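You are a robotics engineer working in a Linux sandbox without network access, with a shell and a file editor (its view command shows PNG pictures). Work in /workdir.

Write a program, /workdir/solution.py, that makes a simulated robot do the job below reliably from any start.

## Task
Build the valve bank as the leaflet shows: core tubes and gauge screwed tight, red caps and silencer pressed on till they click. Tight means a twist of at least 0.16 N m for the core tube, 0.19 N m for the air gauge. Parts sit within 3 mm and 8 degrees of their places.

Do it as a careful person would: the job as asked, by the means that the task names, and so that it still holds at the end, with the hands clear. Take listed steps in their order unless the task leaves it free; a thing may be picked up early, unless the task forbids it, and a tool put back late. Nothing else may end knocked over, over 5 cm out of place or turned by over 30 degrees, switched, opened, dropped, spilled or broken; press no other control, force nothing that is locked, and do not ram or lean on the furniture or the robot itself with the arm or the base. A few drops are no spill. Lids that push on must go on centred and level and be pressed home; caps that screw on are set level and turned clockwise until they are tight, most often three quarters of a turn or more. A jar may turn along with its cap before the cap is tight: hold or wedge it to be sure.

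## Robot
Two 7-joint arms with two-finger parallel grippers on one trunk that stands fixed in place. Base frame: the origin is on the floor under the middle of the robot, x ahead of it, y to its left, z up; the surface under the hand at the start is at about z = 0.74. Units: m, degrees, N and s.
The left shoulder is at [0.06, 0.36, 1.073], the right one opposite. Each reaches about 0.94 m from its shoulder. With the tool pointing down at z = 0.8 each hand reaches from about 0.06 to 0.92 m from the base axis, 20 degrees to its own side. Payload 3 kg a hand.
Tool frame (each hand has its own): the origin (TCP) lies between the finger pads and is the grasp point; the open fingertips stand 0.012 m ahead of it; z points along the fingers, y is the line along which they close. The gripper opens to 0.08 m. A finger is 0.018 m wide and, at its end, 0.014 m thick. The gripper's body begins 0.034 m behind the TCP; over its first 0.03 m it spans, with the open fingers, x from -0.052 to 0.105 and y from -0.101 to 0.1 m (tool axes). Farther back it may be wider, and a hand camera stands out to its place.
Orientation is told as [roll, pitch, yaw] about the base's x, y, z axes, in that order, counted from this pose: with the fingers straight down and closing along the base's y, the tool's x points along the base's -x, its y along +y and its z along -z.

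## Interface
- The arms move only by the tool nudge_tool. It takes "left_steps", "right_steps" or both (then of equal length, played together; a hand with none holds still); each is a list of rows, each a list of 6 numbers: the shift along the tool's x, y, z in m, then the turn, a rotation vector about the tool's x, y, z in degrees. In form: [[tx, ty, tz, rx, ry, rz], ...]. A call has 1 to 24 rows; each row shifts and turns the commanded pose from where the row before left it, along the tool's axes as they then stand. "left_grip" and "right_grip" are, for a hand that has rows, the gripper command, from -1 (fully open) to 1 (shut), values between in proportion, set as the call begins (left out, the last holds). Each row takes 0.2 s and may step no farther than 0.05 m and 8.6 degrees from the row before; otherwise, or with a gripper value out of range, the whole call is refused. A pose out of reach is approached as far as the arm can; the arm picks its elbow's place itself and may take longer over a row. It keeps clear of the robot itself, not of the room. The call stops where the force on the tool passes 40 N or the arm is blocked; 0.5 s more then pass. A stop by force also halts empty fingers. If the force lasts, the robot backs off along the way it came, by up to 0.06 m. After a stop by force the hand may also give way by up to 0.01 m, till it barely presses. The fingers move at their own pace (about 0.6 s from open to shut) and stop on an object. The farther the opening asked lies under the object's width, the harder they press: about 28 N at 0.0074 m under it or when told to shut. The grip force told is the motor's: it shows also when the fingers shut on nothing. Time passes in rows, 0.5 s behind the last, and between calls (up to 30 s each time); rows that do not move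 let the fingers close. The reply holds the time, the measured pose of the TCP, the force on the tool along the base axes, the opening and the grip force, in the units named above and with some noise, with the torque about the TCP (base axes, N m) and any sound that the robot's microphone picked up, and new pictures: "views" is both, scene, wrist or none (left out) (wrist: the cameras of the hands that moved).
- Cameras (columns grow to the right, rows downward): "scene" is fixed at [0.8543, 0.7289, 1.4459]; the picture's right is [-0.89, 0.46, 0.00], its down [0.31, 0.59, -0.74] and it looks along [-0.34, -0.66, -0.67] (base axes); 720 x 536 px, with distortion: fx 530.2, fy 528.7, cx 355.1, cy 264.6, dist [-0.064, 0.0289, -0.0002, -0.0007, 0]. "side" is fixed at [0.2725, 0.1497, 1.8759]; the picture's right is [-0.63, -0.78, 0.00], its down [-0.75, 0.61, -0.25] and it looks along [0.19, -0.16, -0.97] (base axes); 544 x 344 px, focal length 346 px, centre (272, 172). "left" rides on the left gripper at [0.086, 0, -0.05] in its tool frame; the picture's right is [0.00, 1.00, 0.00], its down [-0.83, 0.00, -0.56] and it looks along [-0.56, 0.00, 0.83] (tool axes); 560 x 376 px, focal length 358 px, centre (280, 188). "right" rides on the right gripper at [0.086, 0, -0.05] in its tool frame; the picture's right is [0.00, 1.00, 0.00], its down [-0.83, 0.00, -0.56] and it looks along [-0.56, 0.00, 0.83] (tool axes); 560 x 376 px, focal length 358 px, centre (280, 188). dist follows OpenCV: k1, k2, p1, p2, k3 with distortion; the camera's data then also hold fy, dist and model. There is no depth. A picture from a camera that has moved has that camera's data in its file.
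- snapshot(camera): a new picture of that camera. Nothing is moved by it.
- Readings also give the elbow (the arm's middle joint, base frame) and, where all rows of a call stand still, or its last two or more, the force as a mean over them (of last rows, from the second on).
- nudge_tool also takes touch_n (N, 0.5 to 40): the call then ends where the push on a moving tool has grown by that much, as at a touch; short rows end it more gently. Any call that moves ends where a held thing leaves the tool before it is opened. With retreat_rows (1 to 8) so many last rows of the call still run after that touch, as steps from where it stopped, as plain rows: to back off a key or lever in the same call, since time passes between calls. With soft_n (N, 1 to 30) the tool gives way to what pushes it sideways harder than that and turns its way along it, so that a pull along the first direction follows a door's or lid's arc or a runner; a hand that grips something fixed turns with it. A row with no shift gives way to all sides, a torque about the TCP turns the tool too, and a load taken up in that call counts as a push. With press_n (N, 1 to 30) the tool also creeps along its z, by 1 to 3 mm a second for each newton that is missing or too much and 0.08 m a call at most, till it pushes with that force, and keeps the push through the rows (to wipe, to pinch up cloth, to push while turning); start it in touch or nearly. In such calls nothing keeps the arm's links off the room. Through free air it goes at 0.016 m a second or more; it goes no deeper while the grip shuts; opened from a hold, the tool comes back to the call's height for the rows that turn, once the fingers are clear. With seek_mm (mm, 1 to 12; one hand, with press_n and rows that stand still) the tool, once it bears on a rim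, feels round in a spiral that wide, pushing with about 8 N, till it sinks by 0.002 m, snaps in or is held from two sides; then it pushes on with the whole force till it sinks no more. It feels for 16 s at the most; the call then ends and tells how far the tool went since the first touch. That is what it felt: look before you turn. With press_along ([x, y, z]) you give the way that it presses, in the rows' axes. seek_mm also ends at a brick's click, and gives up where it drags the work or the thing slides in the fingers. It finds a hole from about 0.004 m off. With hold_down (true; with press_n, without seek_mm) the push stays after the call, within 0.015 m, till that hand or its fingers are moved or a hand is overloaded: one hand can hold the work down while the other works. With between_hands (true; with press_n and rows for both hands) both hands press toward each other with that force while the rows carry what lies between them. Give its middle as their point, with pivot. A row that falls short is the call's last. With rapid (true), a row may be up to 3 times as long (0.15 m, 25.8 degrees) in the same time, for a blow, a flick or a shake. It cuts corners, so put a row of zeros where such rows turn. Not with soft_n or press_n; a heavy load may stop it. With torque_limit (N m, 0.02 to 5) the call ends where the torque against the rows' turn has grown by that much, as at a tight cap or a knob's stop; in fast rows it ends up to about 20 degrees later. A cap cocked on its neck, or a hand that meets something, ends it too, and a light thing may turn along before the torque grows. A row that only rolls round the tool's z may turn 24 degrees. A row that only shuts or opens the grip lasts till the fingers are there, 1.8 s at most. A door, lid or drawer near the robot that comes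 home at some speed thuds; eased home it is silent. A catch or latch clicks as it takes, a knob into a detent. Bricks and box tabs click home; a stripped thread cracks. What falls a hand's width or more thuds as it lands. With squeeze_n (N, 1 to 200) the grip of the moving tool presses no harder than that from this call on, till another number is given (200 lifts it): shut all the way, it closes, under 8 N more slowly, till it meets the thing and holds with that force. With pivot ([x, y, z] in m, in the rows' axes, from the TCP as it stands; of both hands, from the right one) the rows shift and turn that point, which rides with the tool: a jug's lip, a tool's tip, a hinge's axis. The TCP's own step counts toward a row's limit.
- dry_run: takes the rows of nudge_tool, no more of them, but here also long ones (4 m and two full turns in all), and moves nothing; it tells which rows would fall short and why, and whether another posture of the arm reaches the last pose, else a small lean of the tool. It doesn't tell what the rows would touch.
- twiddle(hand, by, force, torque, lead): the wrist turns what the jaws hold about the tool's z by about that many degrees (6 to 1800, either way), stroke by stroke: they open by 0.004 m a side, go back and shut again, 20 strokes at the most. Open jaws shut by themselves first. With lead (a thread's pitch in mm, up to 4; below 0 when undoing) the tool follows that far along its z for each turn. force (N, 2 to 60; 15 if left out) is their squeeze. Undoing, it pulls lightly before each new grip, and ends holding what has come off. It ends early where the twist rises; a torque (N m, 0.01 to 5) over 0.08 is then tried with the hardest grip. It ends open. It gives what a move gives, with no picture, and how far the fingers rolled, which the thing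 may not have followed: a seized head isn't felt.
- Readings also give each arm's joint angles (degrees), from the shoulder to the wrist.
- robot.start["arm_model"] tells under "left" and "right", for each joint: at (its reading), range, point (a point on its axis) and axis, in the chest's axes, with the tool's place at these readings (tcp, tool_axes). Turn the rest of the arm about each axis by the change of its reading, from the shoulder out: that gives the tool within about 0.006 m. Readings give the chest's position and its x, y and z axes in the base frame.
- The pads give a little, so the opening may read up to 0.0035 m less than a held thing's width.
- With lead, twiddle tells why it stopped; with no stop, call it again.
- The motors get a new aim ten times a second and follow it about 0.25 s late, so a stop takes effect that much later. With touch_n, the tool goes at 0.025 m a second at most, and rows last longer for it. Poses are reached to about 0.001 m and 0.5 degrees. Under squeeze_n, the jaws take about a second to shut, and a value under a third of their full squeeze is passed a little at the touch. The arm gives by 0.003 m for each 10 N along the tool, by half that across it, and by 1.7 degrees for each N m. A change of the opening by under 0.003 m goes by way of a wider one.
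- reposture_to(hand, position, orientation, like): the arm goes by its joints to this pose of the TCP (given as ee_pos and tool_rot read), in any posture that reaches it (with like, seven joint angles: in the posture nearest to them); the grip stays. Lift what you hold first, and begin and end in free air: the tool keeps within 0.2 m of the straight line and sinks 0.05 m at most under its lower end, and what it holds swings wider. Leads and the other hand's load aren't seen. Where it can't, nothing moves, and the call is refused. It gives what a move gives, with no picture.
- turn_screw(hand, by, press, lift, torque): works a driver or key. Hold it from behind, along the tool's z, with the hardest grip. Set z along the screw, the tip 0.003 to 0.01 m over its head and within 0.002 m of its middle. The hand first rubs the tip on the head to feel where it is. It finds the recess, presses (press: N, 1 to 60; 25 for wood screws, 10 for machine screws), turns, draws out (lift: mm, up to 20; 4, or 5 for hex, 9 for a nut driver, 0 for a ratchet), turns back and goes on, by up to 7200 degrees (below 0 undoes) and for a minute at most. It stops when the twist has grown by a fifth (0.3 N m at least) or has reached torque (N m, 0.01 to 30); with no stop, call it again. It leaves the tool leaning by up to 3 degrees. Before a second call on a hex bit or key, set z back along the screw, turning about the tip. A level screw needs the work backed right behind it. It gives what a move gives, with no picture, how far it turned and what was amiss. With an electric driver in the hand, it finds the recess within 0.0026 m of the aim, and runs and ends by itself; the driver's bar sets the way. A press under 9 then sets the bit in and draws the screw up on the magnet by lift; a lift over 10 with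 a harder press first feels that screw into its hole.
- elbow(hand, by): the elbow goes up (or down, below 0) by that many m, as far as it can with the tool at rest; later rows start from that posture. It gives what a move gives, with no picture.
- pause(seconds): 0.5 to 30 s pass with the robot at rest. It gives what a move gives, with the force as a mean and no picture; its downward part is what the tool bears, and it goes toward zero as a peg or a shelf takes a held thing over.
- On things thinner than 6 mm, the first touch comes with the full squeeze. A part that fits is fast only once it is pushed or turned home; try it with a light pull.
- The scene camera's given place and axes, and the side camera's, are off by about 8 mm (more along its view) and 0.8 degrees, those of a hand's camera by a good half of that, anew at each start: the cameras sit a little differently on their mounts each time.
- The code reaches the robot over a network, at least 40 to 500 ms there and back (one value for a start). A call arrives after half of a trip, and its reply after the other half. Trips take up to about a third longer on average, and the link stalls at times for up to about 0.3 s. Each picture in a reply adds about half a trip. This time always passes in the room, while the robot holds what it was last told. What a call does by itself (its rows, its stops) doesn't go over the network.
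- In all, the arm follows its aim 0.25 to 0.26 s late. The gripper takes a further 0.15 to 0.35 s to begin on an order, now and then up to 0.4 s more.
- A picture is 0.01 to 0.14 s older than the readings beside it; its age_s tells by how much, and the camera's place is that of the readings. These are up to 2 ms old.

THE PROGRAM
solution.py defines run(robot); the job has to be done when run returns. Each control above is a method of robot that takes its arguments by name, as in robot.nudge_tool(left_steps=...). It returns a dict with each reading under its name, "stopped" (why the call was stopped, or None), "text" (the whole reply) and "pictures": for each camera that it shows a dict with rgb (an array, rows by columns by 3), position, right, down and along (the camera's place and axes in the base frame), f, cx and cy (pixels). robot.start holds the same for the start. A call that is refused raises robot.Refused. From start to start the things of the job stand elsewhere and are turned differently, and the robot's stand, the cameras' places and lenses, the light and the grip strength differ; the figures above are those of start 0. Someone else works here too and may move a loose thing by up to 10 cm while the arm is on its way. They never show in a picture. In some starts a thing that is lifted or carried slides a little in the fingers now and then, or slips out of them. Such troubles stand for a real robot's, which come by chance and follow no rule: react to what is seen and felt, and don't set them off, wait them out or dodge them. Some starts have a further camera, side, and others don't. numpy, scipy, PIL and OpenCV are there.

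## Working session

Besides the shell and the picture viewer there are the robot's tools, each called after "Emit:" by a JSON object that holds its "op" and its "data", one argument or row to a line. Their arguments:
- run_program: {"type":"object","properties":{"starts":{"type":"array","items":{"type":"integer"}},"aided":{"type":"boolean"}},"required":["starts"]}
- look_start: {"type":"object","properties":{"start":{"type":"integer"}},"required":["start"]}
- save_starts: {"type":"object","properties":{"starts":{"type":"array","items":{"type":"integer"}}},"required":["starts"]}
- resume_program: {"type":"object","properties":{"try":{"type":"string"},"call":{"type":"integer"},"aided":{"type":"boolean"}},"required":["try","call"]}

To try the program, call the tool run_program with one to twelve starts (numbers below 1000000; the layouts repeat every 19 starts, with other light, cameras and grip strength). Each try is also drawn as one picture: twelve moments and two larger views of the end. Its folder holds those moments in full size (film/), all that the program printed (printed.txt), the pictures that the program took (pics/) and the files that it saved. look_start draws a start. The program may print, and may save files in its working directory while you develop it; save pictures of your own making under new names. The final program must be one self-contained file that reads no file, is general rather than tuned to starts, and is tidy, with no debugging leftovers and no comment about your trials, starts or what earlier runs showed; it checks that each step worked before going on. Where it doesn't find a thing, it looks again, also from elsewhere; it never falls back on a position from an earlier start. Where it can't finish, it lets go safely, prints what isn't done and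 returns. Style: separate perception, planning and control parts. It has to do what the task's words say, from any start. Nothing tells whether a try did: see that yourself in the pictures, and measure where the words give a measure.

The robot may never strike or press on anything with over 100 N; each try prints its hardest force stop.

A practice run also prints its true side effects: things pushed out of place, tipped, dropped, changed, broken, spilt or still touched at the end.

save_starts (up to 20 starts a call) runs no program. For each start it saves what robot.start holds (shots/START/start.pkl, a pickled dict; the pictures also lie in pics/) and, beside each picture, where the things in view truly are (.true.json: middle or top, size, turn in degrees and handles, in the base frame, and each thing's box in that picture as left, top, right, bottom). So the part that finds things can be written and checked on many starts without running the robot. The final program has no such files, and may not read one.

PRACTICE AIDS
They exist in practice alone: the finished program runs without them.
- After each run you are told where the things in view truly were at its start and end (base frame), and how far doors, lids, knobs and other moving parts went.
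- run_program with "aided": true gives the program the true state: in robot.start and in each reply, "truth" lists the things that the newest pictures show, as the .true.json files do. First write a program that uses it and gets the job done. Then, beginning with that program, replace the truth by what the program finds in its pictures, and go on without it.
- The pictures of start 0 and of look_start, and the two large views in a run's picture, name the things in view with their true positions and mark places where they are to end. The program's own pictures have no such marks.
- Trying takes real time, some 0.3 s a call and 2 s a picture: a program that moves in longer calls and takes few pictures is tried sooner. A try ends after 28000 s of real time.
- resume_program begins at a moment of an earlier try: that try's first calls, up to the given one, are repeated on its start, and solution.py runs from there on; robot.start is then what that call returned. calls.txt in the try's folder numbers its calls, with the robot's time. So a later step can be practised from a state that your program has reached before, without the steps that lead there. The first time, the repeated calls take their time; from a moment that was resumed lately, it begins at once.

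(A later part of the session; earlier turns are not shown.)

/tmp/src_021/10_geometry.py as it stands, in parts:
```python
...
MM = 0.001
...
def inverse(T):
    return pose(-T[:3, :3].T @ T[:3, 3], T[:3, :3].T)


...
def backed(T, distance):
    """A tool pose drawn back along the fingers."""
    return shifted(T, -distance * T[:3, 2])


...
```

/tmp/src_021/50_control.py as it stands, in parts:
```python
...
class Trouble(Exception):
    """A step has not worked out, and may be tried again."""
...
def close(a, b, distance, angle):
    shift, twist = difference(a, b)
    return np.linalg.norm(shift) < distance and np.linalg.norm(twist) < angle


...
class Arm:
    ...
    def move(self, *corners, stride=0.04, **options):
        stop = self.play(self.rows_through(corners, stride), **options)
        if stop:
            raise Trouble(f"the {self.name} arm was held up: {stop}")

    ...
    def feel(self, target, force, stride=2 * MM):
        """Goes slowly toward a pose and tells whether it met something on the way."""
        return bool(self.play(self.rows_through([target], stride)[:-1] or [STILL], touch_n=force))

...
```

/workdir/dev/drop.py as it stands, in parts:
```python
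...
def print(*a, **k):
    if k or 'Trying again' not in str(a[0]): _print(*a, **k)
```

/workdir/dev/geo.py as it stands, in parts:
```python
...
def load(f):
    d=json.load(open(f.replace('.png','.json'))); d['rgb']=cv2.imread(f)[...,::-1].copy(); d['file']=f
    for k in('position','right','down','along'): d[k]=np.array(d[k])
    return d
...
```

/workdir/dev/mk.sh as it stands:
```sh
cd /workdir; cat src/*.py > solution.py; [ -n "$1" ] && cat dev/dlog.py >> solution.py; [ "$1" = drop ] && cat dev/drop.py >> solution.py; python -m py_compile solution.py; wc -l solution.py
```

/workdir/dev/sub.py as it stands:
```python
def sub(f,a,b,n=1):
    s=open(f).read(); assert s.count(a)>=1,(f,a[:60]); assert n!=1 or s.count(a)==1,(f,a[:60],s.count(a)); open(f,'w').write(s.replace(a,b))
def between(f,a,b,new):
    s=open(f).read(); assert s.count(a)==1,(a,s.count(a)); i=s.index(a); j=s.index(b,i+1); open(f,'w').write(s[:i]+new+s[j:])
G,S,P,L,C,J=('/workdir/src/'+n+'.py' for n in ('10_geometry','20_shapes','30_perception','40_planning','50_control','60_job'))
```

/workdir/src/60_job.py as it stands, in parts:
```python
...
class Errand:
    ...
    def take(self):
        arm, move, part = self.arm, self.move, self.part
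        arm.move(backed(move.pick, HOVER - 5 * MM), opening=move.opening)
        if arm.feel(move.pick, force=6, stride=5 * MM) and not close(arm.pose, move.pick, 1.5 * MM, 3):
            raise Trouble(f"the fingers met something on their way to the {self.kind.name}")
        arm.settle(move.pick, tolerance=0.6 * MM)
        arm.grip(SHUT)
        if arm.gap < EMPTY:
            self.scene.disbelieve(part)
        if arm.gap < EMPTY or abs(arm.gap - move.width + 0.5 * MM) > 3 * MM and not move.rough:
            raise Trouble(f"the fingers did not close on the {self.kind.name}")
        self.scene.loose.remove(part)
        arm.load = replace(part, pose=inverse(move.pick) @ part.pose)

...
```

Emit:
{"op": "run_program", "data": {
  "starts": [176,177,183],
  "aided": true
}}

```text
start 176: the program ran to its end; ended at 847 s after 532 calls; force stops 0; side effects: none; picture: runs/024_start176/film.png
truly, at the start (base frame, m): valve plunger middle [0.533, 0.106, 0.767], turned -155.0 degrees; valve coil middle [0.649, 0.488, 0.757], turned -47.0 degrees; valve plunger middle [0.496, 0.198, 0.759], turned 0.0 degrees; valve coil middle [0.692, 0.098, 0.757], turned 47.0 degrees; valve plunger middle [0.44, -0.138, 0.759], turned -137.0 degrees; valve coil middle [0.516, -0.523, 0.757], turned 156.0 degrees; valve plunger middle [0.476, -0.428, 0.759], turned 111.0 degrees; valve coil middle [0.699, -0.294, 0.757], turned -56.0 degrees; core tube middle [0.742, 0.438, 0.767], turned -47.0 degrees; coil cap middle [0.6, 0.301, 0.747], turned 28.0 degrees; core tube middle [0.433, 0.271, 0.767], turned -13.0 degrees; coil cap middle [0.66, 0.205, 0.747], turned 63.0 degrees; core tube middle [0.592, -0.486, 0.767], turned 120.0 degrees; coil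 cap middle [0.68, -0.175, 0.747], turned -120.0 degrees; core tube middle [0.619, -0.359, 0.767], turned 125.0 degrees; coil cap middle [0.437, -0.097, 0.747], turned -79.0 degrees
truly, at the end (base frame, m): valve plunger middle [0.568, 0.01, 0.787], turned 131.0 degrees; valve coil middle [0.649, 0.488, 0.757], turned -47.0 degrees; valve plunger middle [0.568, 0.07, 0.787], turned 5.0 degrees; valve coil middle [0.692, 0.098, 0.757], turned 47.0 degrees; valve plunger middle [0.568, -0.049, 0.787], turned -142.0 degrees; valve coil middle [0.516, -0.523, 0.757], turned 156.0 degrees; valve plunger middle [0.568, -0.11, 0.787], turned 149.0 degrees; valve coil middle [0.699, -0.294, 0.757], turned -56.0 degrees; core tube middle [0.568, 0.07, 0.803], turned 62.0 degrees; coil cap middle [0.6, 0.301, 0.747], turned 28.0 degrees; core tube middle [0.568, 0.01, 0.803], turned 100.0 degrees; coil cap middle [0.66, 0.205, 0.747], turned 63.0 degrees; core tube middle [0.568, -0.11, 0.803], turned -66.0 degrees; coil cap middle [0.68, -0.175, 0.747], turned -120.0 degrees; core tube middle [0.568, -0.05, 0.803], turned -67.0 degrees; coil cap middle [0.437, -0.097, 0.747], turned -79.0 degrees
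Giving up: measured. Parts not fitted: 4 x coil, 4 x cap, 1 x silencer.

start 177: the program ran to its end; ended at 906 s after 570 calls; force stops 0; side effects: none; picture: runs/024_start177/film.png
truly, at the start (base frame, m): valve plunger middle [0.75, 0.151, 0.759], turned 98.0 degrees; valve coil middle [0.62, 0.196, 0.757], turned 5.0 degrees; valve plunger middle [0.681, 0.011, 0.759], turned 122.0 degrees; valve coil middle [0.593, 0.378, 0.757], turned -87.0 degrees; valve plunger middle [0.667, -0.409, 0.759], turned 30.0 degrees; valve coil middle [0.453, -0.583, 0.757], turned -73.0 degrees; valve plunger middle [0.682, -0.577, 0.759], turned 162.0 degrees; valve coil middle [0.676, -0.346, 0.757], turned 68.0 degrees; core tube middle [0.703, 0.077, 0.767], turned -83.0 degrees; coil cap middle [0.853, 0.227, 0.747], turned 98.0 degrees; core tube middle [0.764, 0.198, 0.767], turned 173.0 degrees; coil cap middle [0.589, 0.292, 0.747], turned -78.0 degrees; core tube middle [0.655, -0.484, 0.767], turned -135.0 degrees; coil cap middle [0.685, -0.224, 0.747], turned -67.0 degrees; core tube middle [0.46, -0.191, 0.767], turned -44.0 degrees; coil cap middle [0.48, -0.258, 0.747], turned -82.0 degrees
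truly, at the end (base frame, m): valve coil middle [0.62, 0.196, 0.757], turned 5.0 degrees; valve coil middle [0.593, 0.378, 0.757], turned -87.0 degrees; valve coil middle [0.453, -0.583, 0.757], turned -73.0 degrees; valve coil middle [0.676, -0.346, 0.757], turned 68.0 degrees; core tube middle [0.568, -0.04, 0.803], turned 40.0 degrees; coil cap middle [0.853, 0.227, 0.747], turned 98.0 degrees; core tube middle [0.568, 0.02, 0.803], turned -75.0 degrees; coil cap middle [0.589, 0.292, 0.747], turned -78.0 degrees; core tube middle [0.568, -0.16, 0.803], turned 40.0 degrees; coil cap middle [0.685, -0.224, 0.747], turned -67.0 degrees; core tube middle [0.568, -0.1, 0.803], turned 111.0 degrees; coil cap middle [0.48, -0.258, 0.747], turned -82.0 degrees; air gauge middle [0.568, -0.22, 0.788], turned -144.0 degrees; exhaust silencer middle [0.645, 0.122, 0.762], turned 61.0 degrees; plunger block middle [0.533, -0.39, 0.751], turned -90.0 degrees; plunger block middle [0.533, 0.25, 0.751], turned -90.0 degrees
Giving up: measured. Parts not fitted: 4 x coil, 4 x cap, 1 x silencer.

start 183: the program ran to its end; ended at 846 s after 509 calls; force stops 0; side effects: none; picture: runs/024_start183/film.png
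truly, at the start (base frame, m): valve plunger middle [0.629, 0.419, 0.759], turned -61.0 degrees; valve coil middle [0.437, 0.239, 0.757], turned 27.0 degrees; valve plunger middle [0.655, 0.173, 0.759], turned -52.0 degrees; valve coil middle [0.717, 0.009, 0.757], turned -72.0 degrees; valve plunger middle [0.697, -0.116, 0.759], turned 134.0 degrees; valve coil middle [0.618, -0.271, 0.757], turned 72.0 degrees; valve plunger middle [0.63, -0.518, 0.759], turned 126.0 degrees; valve coil middle [0.391, -0.245, 0.757], turned -64.0 degrees; core tube middle [0.692, 0.451, 0.767], turned 29.0 degrees; coil cap middle [0.881, 0.321, 0.747], turned 21.0 degrees; core tube middle [0.671, 0.285, 0.767], turned 157.0 degrees; coil cap middle [0.576, 0.426, 0.747], turned -118.0 degrees; core tube middle [0.66, -0.343, 0.767], turned 78.0 degrees; coil cap middle [0.591, -0.382, 0.747], turned 134.0 degrees; core tube middle [0.624, -0.455, 0.767], turned 91.0 degrees; coil cap middle [0.764, -0.266, 0.747], turned 82.0 degrees
truly, at the end (base frame, m): valve coil middle [0.437, 0.239, 0.757], turned 27.0 degrees; valve coil middle [0.717, 0.009, 0.757], turned -72.0 degrees; valve coil middle [0.618, -0.271, 0.757], turned 72.0 degrees; valve coil middle [0.391, -0.245, 0.757], turned -64.0 degrees; core tube middle [0.568, 0.07, 0.803], turned 140.0 degrees; coil cap middle [0.881, 0.321, 0.747], turned 21.0 degrees; core tube middle [0.568, 0.01, 0.803], turned -99.0 degrees; coil cap middle [0.576, 0.426, 0.747], turned -118.0 degrees; core tube middle [0.568, -0.05, 0.803], turned -112.0 degrees; coil cap middle [0.591, -0.382, 0.747], turned 134.0 degrees; core tube middle [0.568, -0.11, 0.803], turned -104.0 degrees; coil cap middle [0.764, -0.266, 0.747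], turned 82.0 degrees; air gauge middle [0.568, -0.17, 0.788], turned -90.0 degrees; exhaust silencer middle [0.587, 0.298, 0.762], turned -140.0 degrees; plunger block middle [0.533, -0.34, 0.751], turned -90.0 degrees; plunger block middle [0.533, 0.3, 0.751], turned -90.0 degrees
Giving up: measured. Parts not fitted: 4 x coil, 4 x cap, 1 x silencer.
```

```bash
cd /workdir && grep -h TQ runs/024*/log.txt | sed -E 's/^ *[0-9]+ #[0-9]+ +//'
```

```text
TQ core tube t0 -0.01 0.25 hand 0.6 (-66.0, 0.803) (-67.0, 0.803)
TQ core tube t0 0.00 0.21 hand 0.3 (-66.0, 0.803) (-66.0, 0.803)
TQ core tube t0 0.01 0.25 hand 0.2 (101.0, 0.803) (100.0, 0.803)
TQ core tube t0 0.02 0.23 hand 0.2 (62.0, 0.803) (62.0, 0.803)
TQ air gauge t0 -0.02 0.27 hand 0.1 None None
TQ core tube t0 -0.03 0.23 hand 0.1 (40.0, 0.803) (40.0, 0.803)
TQ core tube t0 0.00 0.18 0.22 hand 0.7 (112.0, 0.803) (111.0, 0.803)
TQ core tube t0 -0.04 0.21 hand 0.1 (40.0, 0.803) (40.0, 0.803)
TQ core tube t0 0.03 0.28 hand 0.1 (-75.0, 0.803) (-75.0, 0.803)
TQ air gauge t0 -0.02 0.27 hand 0.1 None None
TQ core tube t0 -0.03 0.22 hand 0.1 (-112.0, 0.803) (-112.0, 0.803)
TQ core tube t0 -0.01 0.23 hand 0.1 (-104.0, 0.803) (-104.0, 0.803)
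TQ core tube t0 -0.02 0.21 hand 0.1 (-99.0, 0.803) (-99.0, 0.803)
TQ core tube t0 0.02 0.16 0.23 hand 0.8 (140.0, 0.803) (140.0, 0.803)
TQ air gauge t0 0.01 0.23 hand 0.1 None None
```

```bash
cd /workdir && python - <<'E'
exec(open('/workdir/dev/sub.py').read())
sub(J,'''        if arm.feel(move.pick, force=6, stride=5 * MM) and not close(arm.pose, move.pick, 1.5 * MM, 3):
            raise Trouble(f"the fingers met something on their way to the {self.kind.name}")
''','''        for target, stride in ((backed(move.pick, 4 * MM), 5 * MM), (move.pick, 1 * MM)):
            if arm.feel(target, force=6, stride=stride) and (inverse(arm.pose) @ move.pick)[2, 3] > 1.5 * MM:
                raise Trouble(f"the fingers met something on their way to the {self.kind.name}")
''')
import pickle,glob
for f in sorted(glob.glob('runs/*/scene.pkl')):
    n=int(f.split('start')[1].split('/')[0])
    if n%19==18:
        d=pickle.load(open(f,'rb')); print(f,[b[:2,3].round(3).tolist() for b in d[5]])
E
grep -B2 -A8 "RECONS" runs/023*/log.txt | cut -c1-220 | head -30
```

```text
runs/009_start37/scene.pkl [[0.56, -0.443], [0.533, 0.2]]
runs/011_start37/scene.pkl [[0.56, -0.443], [0.533, 0.2]]
runs/015_start132/scene.pkl [[0.56, -0.443], [0.533, 0.2]]
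runs/022_start151/scene.pkl [[0.56, -0.443], [0.533, 0.2]]
runs/023_start178/log.txt- 450 #229   inspect (0.661 -0.203) v[46, 47, 48] lacks []: plunger(0.6614 -0.2034 0.7538) t90 s0.75 cpu 17
runs/023_start178/log.txt- 483 #239   inspect (0.661 -0.203) v[49, 50, 51] lacks []: plunger(0.6614 -0.2034 0.7538) t90 s0.74 
runs/023_start178/log.txt: 483 #239   RECONSIDERED plunger cpu 20
runs/023_start178/log.txt- 483 #240 MOVE plunger(0.6614 -0.2034 0.7538) t90 s0.74 right [0.670 -0.215 0.764 y-52 p25] o0.017 -> [0.430 0.014 0.756 y90 p25] TABLE c11.5 cpu 8
runs/023_start178/log.txt- 502 #243   aim v52 corr (0.0 0.2) s0.98 
runs/023_start178/log.txt- 524 #253   set plunger(0.4294 0.0004 0.7458) t90 s0.98  
runs/023_start178/log.txt- 557 #268   inspect (0.429 0.000) v[53, 54, 55] lacks []: plunger(0.4298 0.0006 0.7458) t90 s0.78 
runs/023_start178/log.txt- 567 #272 MOVE plunger(0.4298 0.0006 0.7458) t90 s0.78 right [0.430 -0.013 0.756 y91 p-22] o0.028 -> [0.375 -0.032 0.773 y60 p65] TABLE c5.5 
runs/023_start178/log.txt- 575 #274   aim v56 corr (-1.3 0.0) s0.70 
runs/023_start178/log.txt- 597 #286   set plunger(0.3699 -0.0391 0.7588) t0 s0.70  
runs/023_start178/log.txt- 616 #297   inspect (0.370 -0.039) v[57, 58, 59] lacks []:  
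```

```bash
cd /workdir && sh dev/mk.sh log; rm -rf /tmp/src_025; cp -r src /tmp/src_025
```

```text
2288 solution.py
```

Emit:
{"op": "run_program", "data": {
  "starts": [185,186,187,188,189,190,191,192,193,194,195,196]
}}

```text
start 185: the program ran to its end; ended at 1224 s after 712 calls; force stops 0; side effects: none; picture: runs/025_start185/film.png
truly, at the start (base frame, m): valve plunger middle [0.761, 0.417, 0.759], turned 149.0 degrees; valve coil middle [0.631, 0.465, 0.757], turned -179.0 degrees; valve plunger middle [0.505, 0.054, 0.759], turned 59.0 degrees; valve coil middle [0.387, 0.098, 0.757], turned -20.0 degrees; valve plunger middle [0.456, 0.046, 0.759], turned -39.0 degrees; valve coil middle [0.617, -0.264, 0.757], turned -83.0 degrees; valve plunger middle [0.655, -0.367, 0.759], turned 172.0 degrees; valve coil middle [0.424, -0.075, 0.757], turned -6.0 degrees; core tube middle [0.716, 0.166, 0.767], turned 33.0 degrees; coil cap middle [0.493, 0.501, 0.747], turned -2.0 degrees; core tube middle [0.563, 0.416, 0.767], turned 95.0 degrees; coil cap middle [0.778, 0.365, 0.747], turned 20.0 degrees; core tube middle [0.688, -0.185, 0.767], turned -130.0 degrees; coil cap middle [0.606, -0.384, 0.747], turned 142.0 degrees; core tube middle [0.764, -0.419, 0.767], turned -85.0 degrees; coil cap middle [0.573, -0.578, 0.747], turned -152.0 degrees
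truly, at the end (base frame, m): valve plunger middle [0.568, 0.07, 0.787], turned 114.0 degrees; valve coil middle [0.59, 0.071, 0.805], turned -90.0 degrees; valve plunger middle [0.568, 0.01, 0.787], turned 85.0 degrees; valve coil middle [0.59, 0.01, 0.805], turned -90.0 degrees; valve plunger middle [0.568, -0.049, 0.787], turned -51.0 degrees; valve coil middle [0.591, -0.11, 0.805], turned -90.0 degrees; valve plunger middle [0.568, -0.11, 0.787], turned -155.0 degrees; valve coil middle [0.59, -0.05, 0.805], turned -90.0 degrees; core tube middle [0.568, 0.01, 0.803], turned 148.0 degrees; coil cap middle [0.568, 0.07, 0.83], turned -62.0 degrees; core tube middle [0.568, 0.07, 0.803], turned -154.0 degrees; coil cap middle [0.568, 0.01, 0.83], turned -31.0 degrees; core tube middle [0.568, -0.05, 0.803], turned 30.0 degrees; coil cap middle [0.568, -0.05, 0.83], turned -168.0 degrees; core tube middle [0.568, -0.11, 0.803], turned 81.0 degrees; coil cap middle [0.568, -0.11, 0.83], turned -81.0 degrees
The valve bank is built.

start 186: the program ran to its end; ended at 1242 s after 749 calls; force stops 0; side effects: none; picture: runs/025_start186/film.png
truly, at the start (base frame, m): valve plunger middle [0.705, 0.153, 0.759], turned 132.0 degrees; valve coil middle [0.43, 0.255, 0.757], turned 147.0 degrees; valve plunger middle [0.504, -0.023, 0.759], turned 162.0 degrees; valve coil middle [0.362, -0.006, 0.757], turned -3.0 degrees; valve plunger middle [0.763, -0.397, 0.759], turned 137.0 degrees; valve coil middle [0.698, -0.232, 0.757], turned -158.0 degrees; valve plunger middle [0.536, -0.173, 0.767], turned 67.0 degrees; valve coil middle [0.657, -0.532, 0.757], turned -140.0 degrees; core tube middle [0.778, 0.293, 0.767], turned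 173.0 degrees; coil cap middle [0.601, 0.392, 0.747], turned -59.0 degrees; core tube middle [0.6, 0.261, 0.767], turned 167.0 degrees; coil cap middle [0.705, 0.209, 0.747], turned 154.0 degrees; core tube middle [0.38, -0.315, 0.767], turned -51.0 degrees; coil cap middle [0.761, -0.313, 0.747], turned -163.0 degrees; core tube middle [0.704, -0.36, 0.767], turned 46.0 degrees; coil cap middle [0.682, -0.43, 0.747], turned 55.0 degrees
truly, at the end (base frame, m): valve coil middle [0.59, 0.02, 0.805], turned -90.0 degrees; valve coil middle [0.59, -0.039, 0.805], turned -90.0 degrees; valve coil middle [0.59, -0.1, 0.805], turned -90.0 degrees; valve coil middle [0.59, -0.16, 0.805], turned -90.0 degrees; core tube middle [0.568, 0.02, 0.803], turned -87.0 degrees; coil cap middle [0.568, 0.02, 0.83], turned -109.0 degrees; core tube middle [0.568, -0.04, 0.803], turned -79.0 degrees; coil cap middle [0.568, -0.04, 0.83], turned 114.0 degrees; core tube middle [0.568, -0.1, 0.803], turned 102.0 degrees; coil cap middle [0.568, -0.1, 0.83], turned -123.0 degrees; core tube middle [0.568, -0.16, 0.803], turned -149.0 degrees; coil cap middle [0.568, -0.16, 0.83], turned 105.0 degrees; air gauge middle [0.568, -0.22, 0.788], turned 38.0 degrees; exhaust silencer middle [0.568, 0.08, 0.786], turned 125.0 degrees; plunger block middle [0.533, -0.39, 0.751], turned -90.0 degrees; plunger block middle [0.533, 0.25, 0.751], turned -90.0 degrees
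Trying again: the core tube is not where it was thought to be.
The valve bank is built.

start 187: the program ran to its end; ended at 1342 s after 793 calls; force stops 0; side effects: none; picture: runs/025_start187/film.png
truly, at the start (base frame, m): valve plunger middle [0.514, 0.142, 0.759], turned 89.0 degrees; valve coil middle [0.416, 0.389, 0.757], turned -164.0 degrees; valve plunger middle [0.701, 0.144, 0.759], turned -80.0 degrees; valve coil middle [0.614, 0.462, 0.757], turned -37.0 degrees; valve plunger middle [0.573, -0.357, 0.759], turned -60.0 degrees; valve coil middle [0.632, -0.439, 0.757], turned -105.0 degrees; valve plunger middle [0.731, -0.087, 0.759], turned -139.0 degrees; valve coil middle [0.377, -0.07, 0.757], turned 31.0 degrees; core tube middle [0.72, 0.308, 0.767], turned -39.0 degrees; coil cap middle [0.717, 0.395, 0.747], turned -129.0 degrees; core tube middle [0.802, 0.458, 0.767], turned 65.0 degrees; coil cap middle [0.756, 0.081, 0.747], turned -175.0 degrees; core tube middle [0.679, -0.226, 0.767], turned 0.0 degrees; coil cap middle [0.708, -0.035, 0.747], turned 146.0 degrees; core tube middle [0.688, 0.049, 0.767], turned 66.0 degrees; coil cap middle [0.638, -0.145, 0.747], turned 101.0 degrees
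truly, at the end (base frame, m): valve plunger middle [0.568, 0.111, 0.787], turned 13.0 degrees; valve coil middle [0.59, 0.111, 0.805], turned -90.0 degrees; valve plunger middle [0.568, 0.17, 0.787], turned -80.0 degrees; valve coil middle [0.59, 0.17, 0.805], turned -90.0 degrees; valve plunger middle [0.568, -0.009, 0.787], turned -23.0 degrees; valve coil middle [0.59, -0.01, 0.805], turned -90.0 degrees; valve plunger middle [0.568, 0.05, 0.787], turned -120.0 degrees; valve coil middle [0.59, 0.05, 0.805], turned -90.0 degrees; core tube middle [0.568, 0.11, 0.803], turned 81.0 degrees; coil cap middle [0.568, 0.17, 0.83], turned -179.0 degrees; core tube middle [0.568, 0.17, 0.803], turned 173.0 degrees; coil cap middle [0.568, 0.11, 0.83], turned 44.0 degrees; core tube middle [0.568, -0.01, 0.803], turned 160.0 degrees; coil cap middle [0.568, 0.05, 0.83], turned 97.0 degrees; core tube middle [0.568, 0.05, 0.803], turned -135.0 degrees; coil cap middle [0.568, -0.01, 0.83], turned 91.0 degrees
Trying again: the left arm was held up: stopped in row 8 (left hand): the held thing left the tool; the commanded pose is now the measured one.
Trying again: the coil is not where it was thought to be.
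The valve bank is built.

start 188: the program ran to its end; ended at 2465 s after 1379 calls; force stops 0; side effects: bank tube2 on the floor; picture: runs/025_start188/film.png
truly, at the start (base frame, m): valve plunger middle [0.834, 0.36, 0.759], turned 93.0 degrees; valve coil middle [0.777, 0.223, 0.757], turned 74.0 degrees; valve plunger middle [0.814, 0.403, 0.759], turned -133.0 degrees; valve coil middle [0.79, -0.03, 0.757], turned 98.0 degrees; valve plunger middle [0.566, -0.286, 0.759], turned -144.0 degrees; valve coil middle [0.547, -0.42, 0.757], turned 71.0 degrees; valve plunger middle [0.599, -0.027, 0.759], turned -13.0 degrees; valve coil middle [0.762, -0.305, 0.757], turned -143.0 degrees; core tube middle [0.894, 0.398, 0.767], turned 61.0 degrees; coil cap middle [0.496, 0.067, 0.747], turned -42.0 degrees; core tube middle [0.697, 0.456, 0.767], turned 180.0 degrees; coil cap middle [0.694, 0.339, 0.747], turned 49.0 degrees; core tube middle [0.894, -0.343, 0.767], turned 32.0 degrees; coil cap middle [0.703, -0.566, 0.747], turned 157.0 degrees; core tube middle [0.705, -0.493, 0.767], turned 1.0 degrees; coil cap middle [0.845, -0.151, 0.747], turned 172.0 degrees
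truly, at the end (base frame, m): valve plunger middle [0.668, 0.01, 0.787], turned 57.0 degrees; valve coil middle [0.777, 0.223, 0.757], turned 74.0 degrees; valve plunger middle [0.668, 0.07, 0.787], turned -167.0 degrees; valve coil middle [0.79, -0.03, 0.757], turned 98.0 degrees; valve plunger middle [0.668, -0.109, 0.787], turned -134.0 degrees; valve coil middle [0.547, -0.42, 0.757], turned 71.0 degrees; valve plunger middle [0.668, -0.049, 0.787], turned -21.0 degrees; valve coil middle [0.762, -0.305, 0.757], turned -143.0 degrees; core tube middle [0.668, 0.01, 0.803], turned 142.0 degrees; coil cap middle [0.496, 0.067, 0.747], turned -42.0 degrees; core tube middle [0.668, 0.07, 0.803], turned -71.0 degrees; coil cap middle [0.694, 0.339, 0.747], turned 49.0 degrees; core tube middle [0.289, -0.009, 0.012], turned 88.0 degrees; coil cap middle [0.703, -0.566, 0.747], turned 157.0 degrees; core tube middle [0.668, -0.11, 0.803], turned 173.0 degrees; coil cap middle [0.845, -0.151, 0.747], turned 172.0 degrees
Trying again: the right arm was held up: stopped in row 8 (right hand): the held thing left the tool; the commanded pose is now the measured one.
Giving up: no further core tube could be fitted. Parts not fitted: 1 x core tube, 1 x air gauge, 4 x coil, 4 x cap, 1 x silencer.

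start 189: the program ran to its end; ended at 1329 s after 784 calls; force stops 0; side effects: none; picture: runs/025_start189/film.png
truly, at the start (base frame, m): valve plunger middle [0.652, 0.025, 0.759], turned 39.0 degrees; valve coil middle [0.703, -0.08, 0.757], turned 173.0 degrees; valve plunger middle [0.429, 0.317, 0.759], turned 85.0 degrees; valve coil middle [0.693, 0.4, 0.757], turned 177.0 degrees; valve plunger middle [0.472, -0.388, 0.759], turned -132.0 degrees; valve coil middle [0.692, -0.273, 0.757], turned -8.0 degrees; valve plunger middle [0.812, -0.485, 0.759], turned -72.0 degrees; valve coil middle [0.78, -0.337, 0.757], turned 168.0 degrees; core tube middle [0.398, 0.02, 0.767], turned -38.0 degrees; coil cap middle [0.761, 0.233, 0.747], turned -112.0 degrees; core tube middle [0.598, 0.212, 0.767], turned 82.0 degrees; coil cap middle [0.446, 0.301, 0.747], turned -144.0 degrees; core tube middle [0.549, -0.576, 0.767], turned 10.0 degrees; coil cap middle [0.837, -0.491, 0.747], turned 49.0 degrees; core tube middle [0.894, -0.396, 0.767], turned 107.0 degrees; coil cap middle [0.663, -0.408, 0.747], turned 81.0 degrees
truly, at the end (base frame, m): valve coil middle [0.59, -0.09, 0.805], turned -90.0 degrees; valve plunger middle [0.568, -0.029, 0.787], turned 45.0 degrees; valve coil middle [0.59, -0.03, 0.805], turned -90.0 degrees; valve coil middle [0.59, -0.15, 0.805], turned -90.0 degrees; valve coil middle [0.591, -0.209, 0.805], turned -90.0 degrees; core tube middle [0.568, -0.09, 0.803], turned 105.0 degrees; coil cap middle [0.568, -0.09, 0.83], turned -143.0 degrees; core tube middle [0.568, -0.03, 0.803], turned -164.0 degrees; coil cap middle [0.568, -0.03, 0.83], turned 175.0 degrees; core tube middle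 [0.568, -0.21, 0.803], turned -166.0 degrees; coil cap middle [0.568, -0.21, 0.83], turned 100.0 degrees; core tube middle [0.568, -0.15, 0.803], turned -58.0 degrees; coil cap middle [0.568, -0.15, 0.83], turned 131.0 degrees; air gauge middle [0.568, -0.27, 0.788], turned 144.0 degrees; exhaust silencer middle [0.568, 0.03, 0.786], turned -153.0 degrees; plunger block middle [0.56, -0.443, 0.751], turned -91.0 degrees
The valve bank is built.

start 190: the program ran to its end; ended at 1360 s after 756 calls; force stops 0; side effects: none; picture: runs/025_start190/film.png
truly, at the start (base frame, m): valve plunger middle [0.451, 0.153, 0.759], turned -157.0 degrees; valve coil middle [0.439, 0.07, 0.757], turned -146.0 degrees; valve plunger middle [0.545, 0.445, 0.759], turned 30.0 degrees; valve coil middle [0.672, 0.038, 0.757], turned 108.0 degrees; valve plunger middle [0.477, -0.382, 0.759], turned -116.0 degrees; valve coil middle [0.676, -0.043, 0.757], turned 34.0 degrees; valve plunger middle [0.457, -0.181, 0.759], turned -121.0 degrees; valve coil middle [0.442, -0.061, 0.757], turned -77.0 degrees; core tube middle [0.403, 0.15, 0.767], turned -141.0 degrees; coil cap middle [0.697, 0.133, 0.747], turned -126.0 degrees; core tube middle [0.672, 0.436, 0.767], turned -53.0 degrees; coil cap middle [0.634, 0.385, 0.747], turned 8.0 degrees; core tube middle [0.711, -0.169, 0.767], turned 17.0 degrees; coil cap middle [0.387, -0.351, 0.747], turned 133.0 degrees; core tube middle [0.801, -0.415, 0.767], turned -140.0 degrees; coil cap middle [0.577, -0.496, 0.747], turned 113.0 degrees
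truly, at the end (base frame, m): valve plunger middle [0.568, 0.01, 0.787], turned 179.0 degrees; valve coil middle [0.59, 0.07, 0.805], turned -90.0 degrees; valve plunger middle [0.568, 0.07, 0.787], turned 0.0 degrees; valve coil middle [0.59, 0.01, 0.805], turned -90.0 degrees; valve coil middle [0.59, -0.05, 0.805], turned -90.0 degrees; valve plunger middle [0.568, -0.05, 0.787], turned -116.0 degrees; valve coil middle [0.59, -0.11, 0.805], turned -90.0 degrees; core tube middle [0.568, 0.01, 0.803], turned -6.0 degrees; coil cap middle [0.568, 0.01, 0.83], turned -106.0 degrees; core tube middle [0.568, 0.07, 0.803], turned -67.0 degrees; coil cap middle [0.568, 0.07, 0.83], turned -43.0 degrees; core tube middle [0.568, -0.05, 0.803], turned -174.0 degrees; coil cap middle [0.568, -0.05, 0.83], turned 172.0 degrees; air gauge middle [0.568, -0.17, 0.788], turned 37.0 degrees; exhaust silencer middle [0.568, 0.13, 0.786], turned -133.0 degrees; plunger block middle [0.533, -0.34, 0.751], turned -90.0 degrees
The valve bank is built.

start 191: the program ran to its end; ended at 1198 s after 735 calls; force stops 0; side effects: none; picture: runs/025_start191/film.png
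truly, at the start (base frame, m): valve plunger middle [0.671, 0.334, 0.759], turned 9.0 degrees; valve coil middle [0.455, -0.101, 0.757], turned 166.0 degrees; valve plunger middle [0.723, -0.01, 0.759], turned 16.0 degrees; valve coil middle [0.759, 0.131, 0.757], turned -180.0 degrees; valve plunger middle [0.571, -0.509, 0.759], turned 166.0 degrees; valve coil middle [0.679, -0.14, 0.757], turned 177.0 degrees; valve plunger middle [0.435, -0.246, 0.759], turned -5.0 degrees; valve coil middle [0.42, -0.549, 0.757], turned 35.0 degrees; core tube middle [0.403, 0.099, 0.767], turned 81.0 degrees; coil cap middle [0.733, 0.342, 0.747], turned -160.0 degrees; core tube middle [0.387, 0.284, 0.767], turned 83.0 degrees; coil cap middle [0.762, -0.057, 0.747], turned -117.0 degrees; core tube middle [0.752, -0.364, 0.767], turned -64.0 degrees; coil cap middle [0.52, -0.59, 0.747], turned -91.0 degrees; core tube middle [0.438, -0.307, 0.767], turned 62.0 degrees; coil cap middle [0.643, -0.499, 0.747], turned -27.0 degrees
truly, at the end (base frame, m): valve plunger middle [0.568, -0.03, 0.787], turned -16.0 degrees; valve coil middle [0.59, -0.09, 0.805], turned -90.0 degrees; valve coil middle [0.59, -0.03, 0.805], turned -90.0 degrees; valve plunger middle [0.568, -0.21, 0.787], turned -164.0 degrees; valve coil middle [0.59, -0.15, 0.805], turned -90.0 degrees; valve coil middle [0.59, -0.21, 0.805], turned -90.0 degrees; core tube middle [0.568, -0.09, 0.803], turned -143.0 degrees; coil cap middle [0.568, -0.03, 0.83], turned 160.0 degrees; core tube middle [0.568, -0.03, 0.803], turned -163.0 degrees; coil cap middle [0.568, -0.09, 0.83], turned -48.0 degrees; core tube middle [0.568, -0.21, 0.803], turned 101.0 degrees; coil cap middle [0.568, -0.21, 0.83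], turned -21.0 degrees; core tube middle [0.568, -0.15, 0.803], turned -143.0 degrees; coil cap middle [0.568, -0.15, 0.83], turned 33.0 degrees; air gauge middle [0.568, -0.27, 0.788], turned -52.0 degrees; exhaust silencer middle [0.568, 0.03, 0.786], turned -17.0 degrees
Trying again: the coil is not where it was thought to be.
The valve bank is built.

start 192: the program ran to its end; ended at 1617 s after 931 calls; force stops 0; side effects: none; picture: runs/025_start192/film.png
truly, at the start (base frame, m): valve plunger middle [0.461, -0.034, 0.759], turned -4.0 degrees; valve coil middle [0.432, 0.296, 0.757], turned 154.0 degrees; valve plunger middle [0.5, -0.034, 0.759], turned -109.0 degrees; valve coil middle [0.694, 0.281, 0.757], turned -66.0 degrees; valve plunger middle [0.597, -0.199, 0.767], turned 158.0 degrees; valve coil middle [0.705, -0.056, 0.757], turned -167.0 degrees; valve plunger middle [0.474, 0.003, 0.759], turned 135.0 degrees; valve coil middle [0.572, -0.505, 0.757], turned 29.0 degrees; core tube middle [0.698, 0.488, 0.767], turned 169.0 degrees; coil cap middle [0.383, 0.05, 0.747], turned 67.0 degrees; core tube middle [0.666, 0.382, 0.767], turned -166.0 degrees; coil cap middle [0.7, 0.087, 0.747], turned -105.0 degrees; core tube middle [0.352, -0.364, 0.767], turned -150.0 degrees; coil cap middle [0.734, -0.296, 0.747], turned -84.0 degrees; core tube middle [0.757, -0.405, 0.767], turned 128.0 degrees; coil cap middle [0.678, -0.162, 0.747], turned -27.0 degrees
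truly, at the end (base frame, m): valve coil middle [0.59, 0.07, 0.805], turned -90.0 degrees; valve coil middle [0.59, 0.01, 0.805], turned -89.0 degrees; valve coil middle [0.59, -0.05, 0.805], turned -90.0 degrees; core tube middle [0.568, 0.07, 0.803], turned -92.0 degrees; coil cap middle [0.568, 0.01, 0.83], turned 57.0 degrees; core tube middle [0.568, 0.01, 0.803], turned -73.0 degrees; coil cap middle [0.568, 0.07, 0.83], turned -35.0 degrees; core tube middle [0.568, -0.05, 0.803], turned 89.0 degrees; coil cap middle [0.568, -0.11, 0.83], turned -44.0 degrees; core tube middle [0.568, -0.11, 0.803], turned -67.0 degrees; coil cap middle [0.568, -0.05, 0.83], turned -100.0 degrees; exhaust silencer middle [0.568, 0.13, 0.786], turned -33.0 degrees; plunger block middle [0.533, -0.34, 0.751], turned -90.0 degrees; plunger block middle [0.533, 0.3, 0.751], turned -90.0 degrees
Trying again: the left arm was held up: stopped in row 8 (left hand): the held thing left the tool; the commanded pose is now the measured one.
The valve bank is built.

start 193: the program ran to its end; ended at 1245 s after 714 calls; force stops 0; side effects: none; picture: runs/025_start193/film.png
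truly, at the start (base frame, m): valve plunger middle [0.473, 0.219, 0.759], turned 99.0 degrees; valve coil middle [0.616, 0.339, 0.757], turned -119.0 degrees; valve plunger middle [0.481, 0.278, 0.759], turned -17.0 degrees; valve coil middle [0.397, 0.38, 0.757], turned -131.0 degrees; valve plunger middle [0.48, 0.024, 0.759], turned -59.0 degrees; valve coil middle [0.405, -0.086, 0.757], turned 105.0 degrees; valve plunger middle [0.46, -0.426, 0.759], turned -143.0 degrees; valve coil middle [0.615, -0.389, 0.757], turned 84.0 degrees; core tube middle [0.72, 0.2, 0.767], turned -69.0 degrees; coil cap middle [0.826, 0.383, 0.747], turned 117.0 degrees; core tube middle [0.669, 0.502, 0.767], turned -74.0 degrees; coil cap middle [0.718, 0.303, 0.747], turned 95.0 degrees; core tube middle [0.699, 0.024, 0.767], turned -41.0 degrees; coil cap middle [0.694, -0.345, 0.747], turned -54.0 degrees; core tube middle [0.702, -0.13, 0.767], turned 105.0 degrees; coil cap middle [0.809, -0.288, 0.747], turned -9.0 degrees
truly, at the end (base frame, m): valve coil middle [0.59, 0.01, 0.805], turned -90.0 degrees; valve coil middle [0.59, 0.07, 0.805], turned -90.0 degrees; valve coil middle [0.59, -0.05, 0.805], turned -90.0 degrees; valve plunger middle [0.568, -0.11, 0.787], turned -108.0 degrees; valve coil middle [0.59, -0.11, 0.805], turned -90.0 degrees; core tube middle [0.568, 0.01, 0.803], turned 46.0 degrees; coil cap middle [0.568, 0.07, 0.83], turned 66.0 degrees; core tube middle [0.568, 0.07, 0.803], turned 26.0 degrees; coil cap middle [0.568, 0.01, 0.83], turned 55.0 degrees; core tube middle [0.568, -0.05, 0.803], turned 84.0 degrees; coil cap middle [0.568, -0.11, 0.83], turned -15.0 degrees; core tube middle [0.568, -0.11, 0.803], turned -130.0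 degrees; coil cap middle [0.568, -0.05, 0.83], turned 32.0 degrees; air gauge middle [0.568, -0.17, 0.788], turned 150.0 degrees; exhaust silencer middle [0.568, 0.13, 0.786], turned -21.0 degrees; plunger block middle [0.533, -0.34, 0.751], turned -90.0 degrees
The valve bank is built.

start 194: the program ran to its end; ended at 1355 s after 859 calls; force stops 0; side effects: none; picture: runs/025_start194/film.png
truly, at the start (base frame, m): valve plunger middle [0.675, 0.411, 0.759], turned -25.0 degrees; valve coil middle [0.71, 0.158, 0.757], turned -29.0 degrees; valve plunger middle [0.609, 0.308, 0.759], turned 87.0 degrees; valve coil middle [0.746, 0.311, 0.757], turned 16.0 degrees; valve coil middle [0.477, 0.096, 0.757], turned -148.0 degrees; valve plunger middle [0.436, -0.249, 0.759], turned 95.0 degrees; valve coil middle [0.465, -0.024, 0.757], turned 138.0 degrees; core tube middle [0.395, 0.375, 0.767], turned 129.0 degrees; coil cap middle [0.791, 0.437, 0.747], turned -16.0 degrees; core tube middle [0.58, 0.584, 0.767], turned -91.0 degrees; coil cap middle [0.685, 0.453, 0.747], turned -49.0 degrees; core tube middle [0.758, 0.079, 0.767], turned -86.0 degrees; coil cap middle [0.541, -0.395, 0.747], turned -13.0 degrees; core tube middle [0.728, 0.02, 0.767], turned -21.0 degrees; coil cap middle [0.788, -0.187, 0.747], turned -11.0 degrees; air gauge middle [0.683, -0.332, 0.759], turned -164.0 degrees
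truly, at the end (base frame, m): valve coil middle [0.59, 0.05, 0.805], turned -90.0 degrees; valve coil middle [0.59, 0.17, 0.805], turned -90.0 degrees; valve coil middle [0.59, 0.11, 0.805], turned -90.0 degrees; valve coil middle [0.59, -0.01, 0.805], turned -90.0 degrees; core tube middle [0.568, 0.11, 0.803], turned -122.0 degrees; coil cap middle [0.568, 0.11, 0.83], turned -66.0 degrees; core tube middle [0.568, 0.17, 0.803], turned -3.0 degrees; coil cap middle [0.568, 0.17, 0.83], turned -100.0 degrees; core tube middle [0.568, 0.05, 0.803], turned 10.0 degrees; coil cap middle [0.568, -0.01, 0.83], turned 37.0 degrees; core tube middle [0.568, -0.01, 0.803], turned 104.0 degrees; coil cap middle [0.568, 0.05, 0.83], turned 19.0 degrees; air gauge middle [0.568, -0.07, 0.788], turned 2.0 degrees; exhaust silencer middle [0.568, 0.23, 0.786], turned -70.0 degrees; plunger block middle [0.533, 0.4, 0.751], turned -90.0 degrees; plunger block middle [0.533, -0.24, 0.751], turned -90.0 degrees
Trying again: the coil is not where it was thought to be.
Trying again: the fingers met something on their way to the coil.
The valve bank is built.

start 195: the program ran to its end; ended at 1343 s after 806 calls; force stops 0; side effects: none; picture: runs/025_start195/film.png
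truly, at the start (base frame, m): valve plunger middle [0.533, 0.106, 0.767], turned -155.0 degrees; valve coil middle [0.649, 0.488, 0.757], turned -47.0 degrees; valve plunger middle [0.496, 0.198, 0.759], turned 0.0 degrees; valve coil middle [0.692, 0.098, 0.757], turned 47.0 degrees; valve plunger middle [0.44, -0.138, 0.759], turned -137.0 degrees; valve coil middle [0.516, -0.523, 0.757], turned 156.0 degrees; valve plunger middle [0.476, -0.428, 0.759], turned 111.0 degrees; valve coil middle [0.699, -0.294, 0.757], turned -56.0 degrees; core tube middle [0.742, 0.438, 0.767], turned -47.0 degrees; coil cap middle [0.6, 0.301, 0.747], turned 28.0 degrees; core tube middle [0.433, 0.271, 0.767], turned -13.0 degrees; coil cap middle [0.66, 0.205, 0.747], turned 63.0 degrees; core tube middle [0.592, -0.486, 0.767], turned 120.0 degrees; coil cap middle [0.68, -0.175, 0.747], turned -120.0 degrees; core tube middle [0.619, -0.359, 0.767], turned 125.0 degrees; coil cap middle [0.437, -0.097, 0.747], turned -79.0 degrees
truly, at the end (base frame, m): valve coil middle [0.59, 0.07, 0.805], turned -90.0 degrees; valve coil middle [0.59, 0.01, 0.805], turned -90.0 degrees; valve coil middle [0.59, -0.11, 0.805], turned -90.0 degrees; valve coil middle [0.59, -0.05, 0.805], turned -90.0 degrees; core tube middle [0.568, 0.07, 0.803], turned 62.0 degrees; coil cap middle [0.568, 0.07, 0.83], turned -22.0 degrees; core tube middle [0.568, 0.01, 0.803], turned 44.0 degrees; coil cap middle [0.568, 0.01, 0.83], turned -17.0 degrees; core tube middle [0.568, -0.11, 0.803], turned -65.0 degrees; coil cap middle [0.568, -0.11, 0.83], turned -170.0 degrees; core tube middle [0.568, -0.05, 0.803], turned -49.0 degrees; coil cap middle [0.568, -0.05, 0.83], turned -69.0 degrees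; air gauge middle [0.568, -0.17, 0.788], turned -139.0 degrees; exhaust silencer middle [0.568, 0.13, 0.786], turned -119.0 degrees; plunger block middle [0.533, -0.34, 0.751], turned -90.0 degrees; plunger block middle [0.533, 0.3, 0.751], turned -90.0 degrees
Trying again: the core tube is not where it was thought to be.
Trying again: the left arm was held up: stopped in row 9 (left hand): the held thing left the tool; the commanded pose is now the measured one.
Trying again: the left arm was held up: stopped in row 7 (left hand): the held thing left the tool; the commanded pose is now the measured one.
The valve bank is built.

start 196: the program ran to its end; ended at 1280 s after 725 calls; force stops 0; side effects: none; picture: runs/025_start196/film.png
truly, at the start (base frame, m): valve plunger middle [0.75, 0.151, 0.759], turned 98.0 degrees; valve coil middle [0.62, 0.196, 0.757], turned 5.0 degrees; valve plunger middle [0.681, 0.011, 0.759], turned 122.0 degrees; valve coil middle [0.593, 0.378, 0.757], turned -87.0 degrees; valve plunger middle [0.667, -0.409, 0.759], turned 30.0 degrees; valve coil middle [0.453, -0.583, 0.757], turned -73.0 degrees; valve plunger middle [0.682, -0.577, 0.759], turned 162.0 degrees; valve coil middle [0.676, -0.346, 0.757], turned 68.0 degrees; core tube middle [0.703, 0.077, 0.767], turned -83.0 degrees; coil cap middle [0.853, 0.227, 0.747], turned 98.0 degrees; core tube middle [0.764, 0.198, 0.767], turned 173.0 degrees; coil cap middle [0.589, 0.292, 0.747], turned -78.0 degrees; core tube middle [0.655, -0.484, 0.767], turned -135.0 degrees; coil cap middle [0.685, -0.224, 0.747], turned -67.0 degrees; core tube middle [0.46, -0.191, 0.767], turned -44.0 degrees; coil cap middle [0.48, -0.258, 0.747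], turned -82.0 degrees
truly, at the end (base frame, m): valve plunger middle [0.568, 0.02, 0.787], turned 73.0 degrees; valve coil middle [0.59, -0.04, 0.805], turned -90.0 degrees; valve plunger middle [0.568, -0.04, 0.787], turned 102.0 degrees; valve coil middle [0.59, 0.02, 0.805], turned -90.0 degrees; valve plunger middle [0.568, -0.099, 0.787], turned 65.0 degrees; valve coil middle [0.59, -0.16, 0.805], turned -90.0 degrees; valve plunger middle [0.568, -0.16, 0.787], turned 179.0 degrees; valve coil middle [0.59, -0.1, 0.805], turned -90.0 degrees; core tube middle [0.568, -0.04, 0.803], turned 40.0 degrees; coil cap middle [0.568, -0.04, 0.83], turned 61.0 degrees; core tube middle [0.568, 0.02, 0.803], turned -73.0 degrees; coil cap middle [0.568, 0.02, 0.83], turned -148.0 degrees; core tube middle [0.568, -0.16, 0.803], turned 40.0 degrees; coil cap middle [0.568, -0.1, 0.83], turned -106.0 degrees; core tube middle [0.568, -0.1, 0.803], turned 111.0 degrees; coil cap middle [0.568, -0.16, 0.83], turned -42.0 degrees
Trying again: the left arm was held up: stopped in row 14 (left hand): the held thing left the tool; the commanded pose is now the measured one.
The valve bank is built.
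```

```bash
cd /workdir; n=$(grep -n "left the tool" runs/025_start188/log.txt | head -1 | cut -d: -f1); sed -n "$((n-3)),$((n+14))p" runs/025_start188/log.txt | cut -c1-200; c=$(sed -n ${n}p runs/025_start188/log.txt | sed -E 's/.*#([0-9]+).*/\1/'); for k in -2 -1 0 1 2; do grep -E "^$((c+k)) " runs/025_start188/replies.txt | sed -E 's/q=\[[^]]*\]//' | cut -c1-330; done; grep -c . runs/025_start188/log.txt; grep HEARD runs/025_start188/log.txt; echo; grep -B3 -A4 "met something" runs/025_start194/log.txt | cut -c1-180
```

```text
 772 #435 MOVE core tube(0.4098 -0.0001 0.7668) t0 s0.88 right [0.410 -0.000 0.775 y90 p0] o0.033 -> [0.668 -0.050 0.811 y-165 p0] seat c0.0 
 781 #438   aim v54 corr (-0.0 -0.4) s0.84 
 790 #444   HEARD ['heard: thud']
 790 #444   STOP stopped in row 8 (right hand): the held thing left the tool; the commanded pose is now the measured one
 793 #444   TROUBLE in carry the right arm was held up: stopped in row 8 (right hand): the held thing left the tool; the commanded pose is now the measured one
 796 #447   ABORTED gap 0.0081 
 814 #458   inspect (0.444 -0.007) v[55, 56, 57] lacks ['core tube']:  
 814 #458   comb ['core tube'] ['near'] cpu 0 []
 883 #504   comb ['core tube'] [] cpu 0 []
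1177 #648 NO MOVE 
1183 #652   UNWIND left 
1186 #654   UNWIND right 
1250 #700   comb ['core tube'] [] cpu 0 []
1500 #833   RECONSIDERED core tube cpu 40
1500 #833 NO MOVE 
1509 #837   UNWIND left 
1512 #839   UNWIND right 
1576 #885   comb ['core tube'] [] cpu 0 []
442 t=789.0 right n=1 {} p=[0.4101 -0.0007 0.7748] r=[-0.3 0.2 89.8] F=[-0.2 0.1 -0.2] T=[0.02 0.01 0.05] gap=0.0329 gf=0.1 el=1.3123  
443 t=790.3 right n=1 {'squeeze_n': 200 'right_grip': 1.0} p=[0.4102 -0.0008 0.7747] r=[-0.3 0.2 90.3] F=[-1.1 -0.2 1.0] T=[-0.01 0.01 -0.03] gap=0.0166 gf=41.1 el=1.313  
444 t=792.6 right n=20 {} p=[0.4459 -0.0074 0.85] r=[0.0 0.4 104.6] F=[0.4 0.3 -0.8] T=[0.03 0.01 0.0] gap=0.0 gf=31.9 el=1.3429  heard: thud | stopped in row 8 (right hand): the held thing left the tool; the commanded pose is now the measured one
445 t=793.5 right n=1 {'squeeze_n': 200 'right_grip': 1.0} p=[0.445 -0.0072 0.85] r=[0.0 0.4 104.5] F=[0.4 0.1 0.7] T=[0.01 -0.03 0.0] gap=0.0 gf=31.8 el=1.3422  
446 t=794.9 right n=1 {'squeeze_n': 200 'right_grip': 0.8} p=[0.445 -0.0072 0.85] r=[0.0 0.4 104.5] F=[-0.3 0.6 0.4] T=[-0.04 0.01 0.04] gap=0.0081 gf=0.1 el=1.3418  
80
 790 #444   HEARD ['heard: thud']

1023 #659   inspect (0.754 0.288) v[65, 66, 67] lacks []:  
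1030 #662 MOVE coil(0.4652 -0.0238 0.7562) t0 s0.87 right [0.465 -0.024 0.769 y-42 p0] o0.080 -> [0.591 -0.010 0.817 y90 p0] seat c5.1 
1036 #664   aim v68 corr (0.2 -0.2) s0.95 
1040 #666   TROUBLE in take the fingers met something on their way to the coil
1042 #667   ABORTED gap 0.0801 
1060 #678   inspect (0.468 -0.021) v[69, 70, 71] lacks []:  
1069 #682 MOVE coil(0.7727 0.3716 0.7562) t0 s0.86 left [0.773 0.372 0.769 y17 p0] o0.080 -> [0.590 0.170 0.817 y-90 p0] seat c6.9 
1073 #684   aim v72 corr (-0.2 0.2) s0.80 
```

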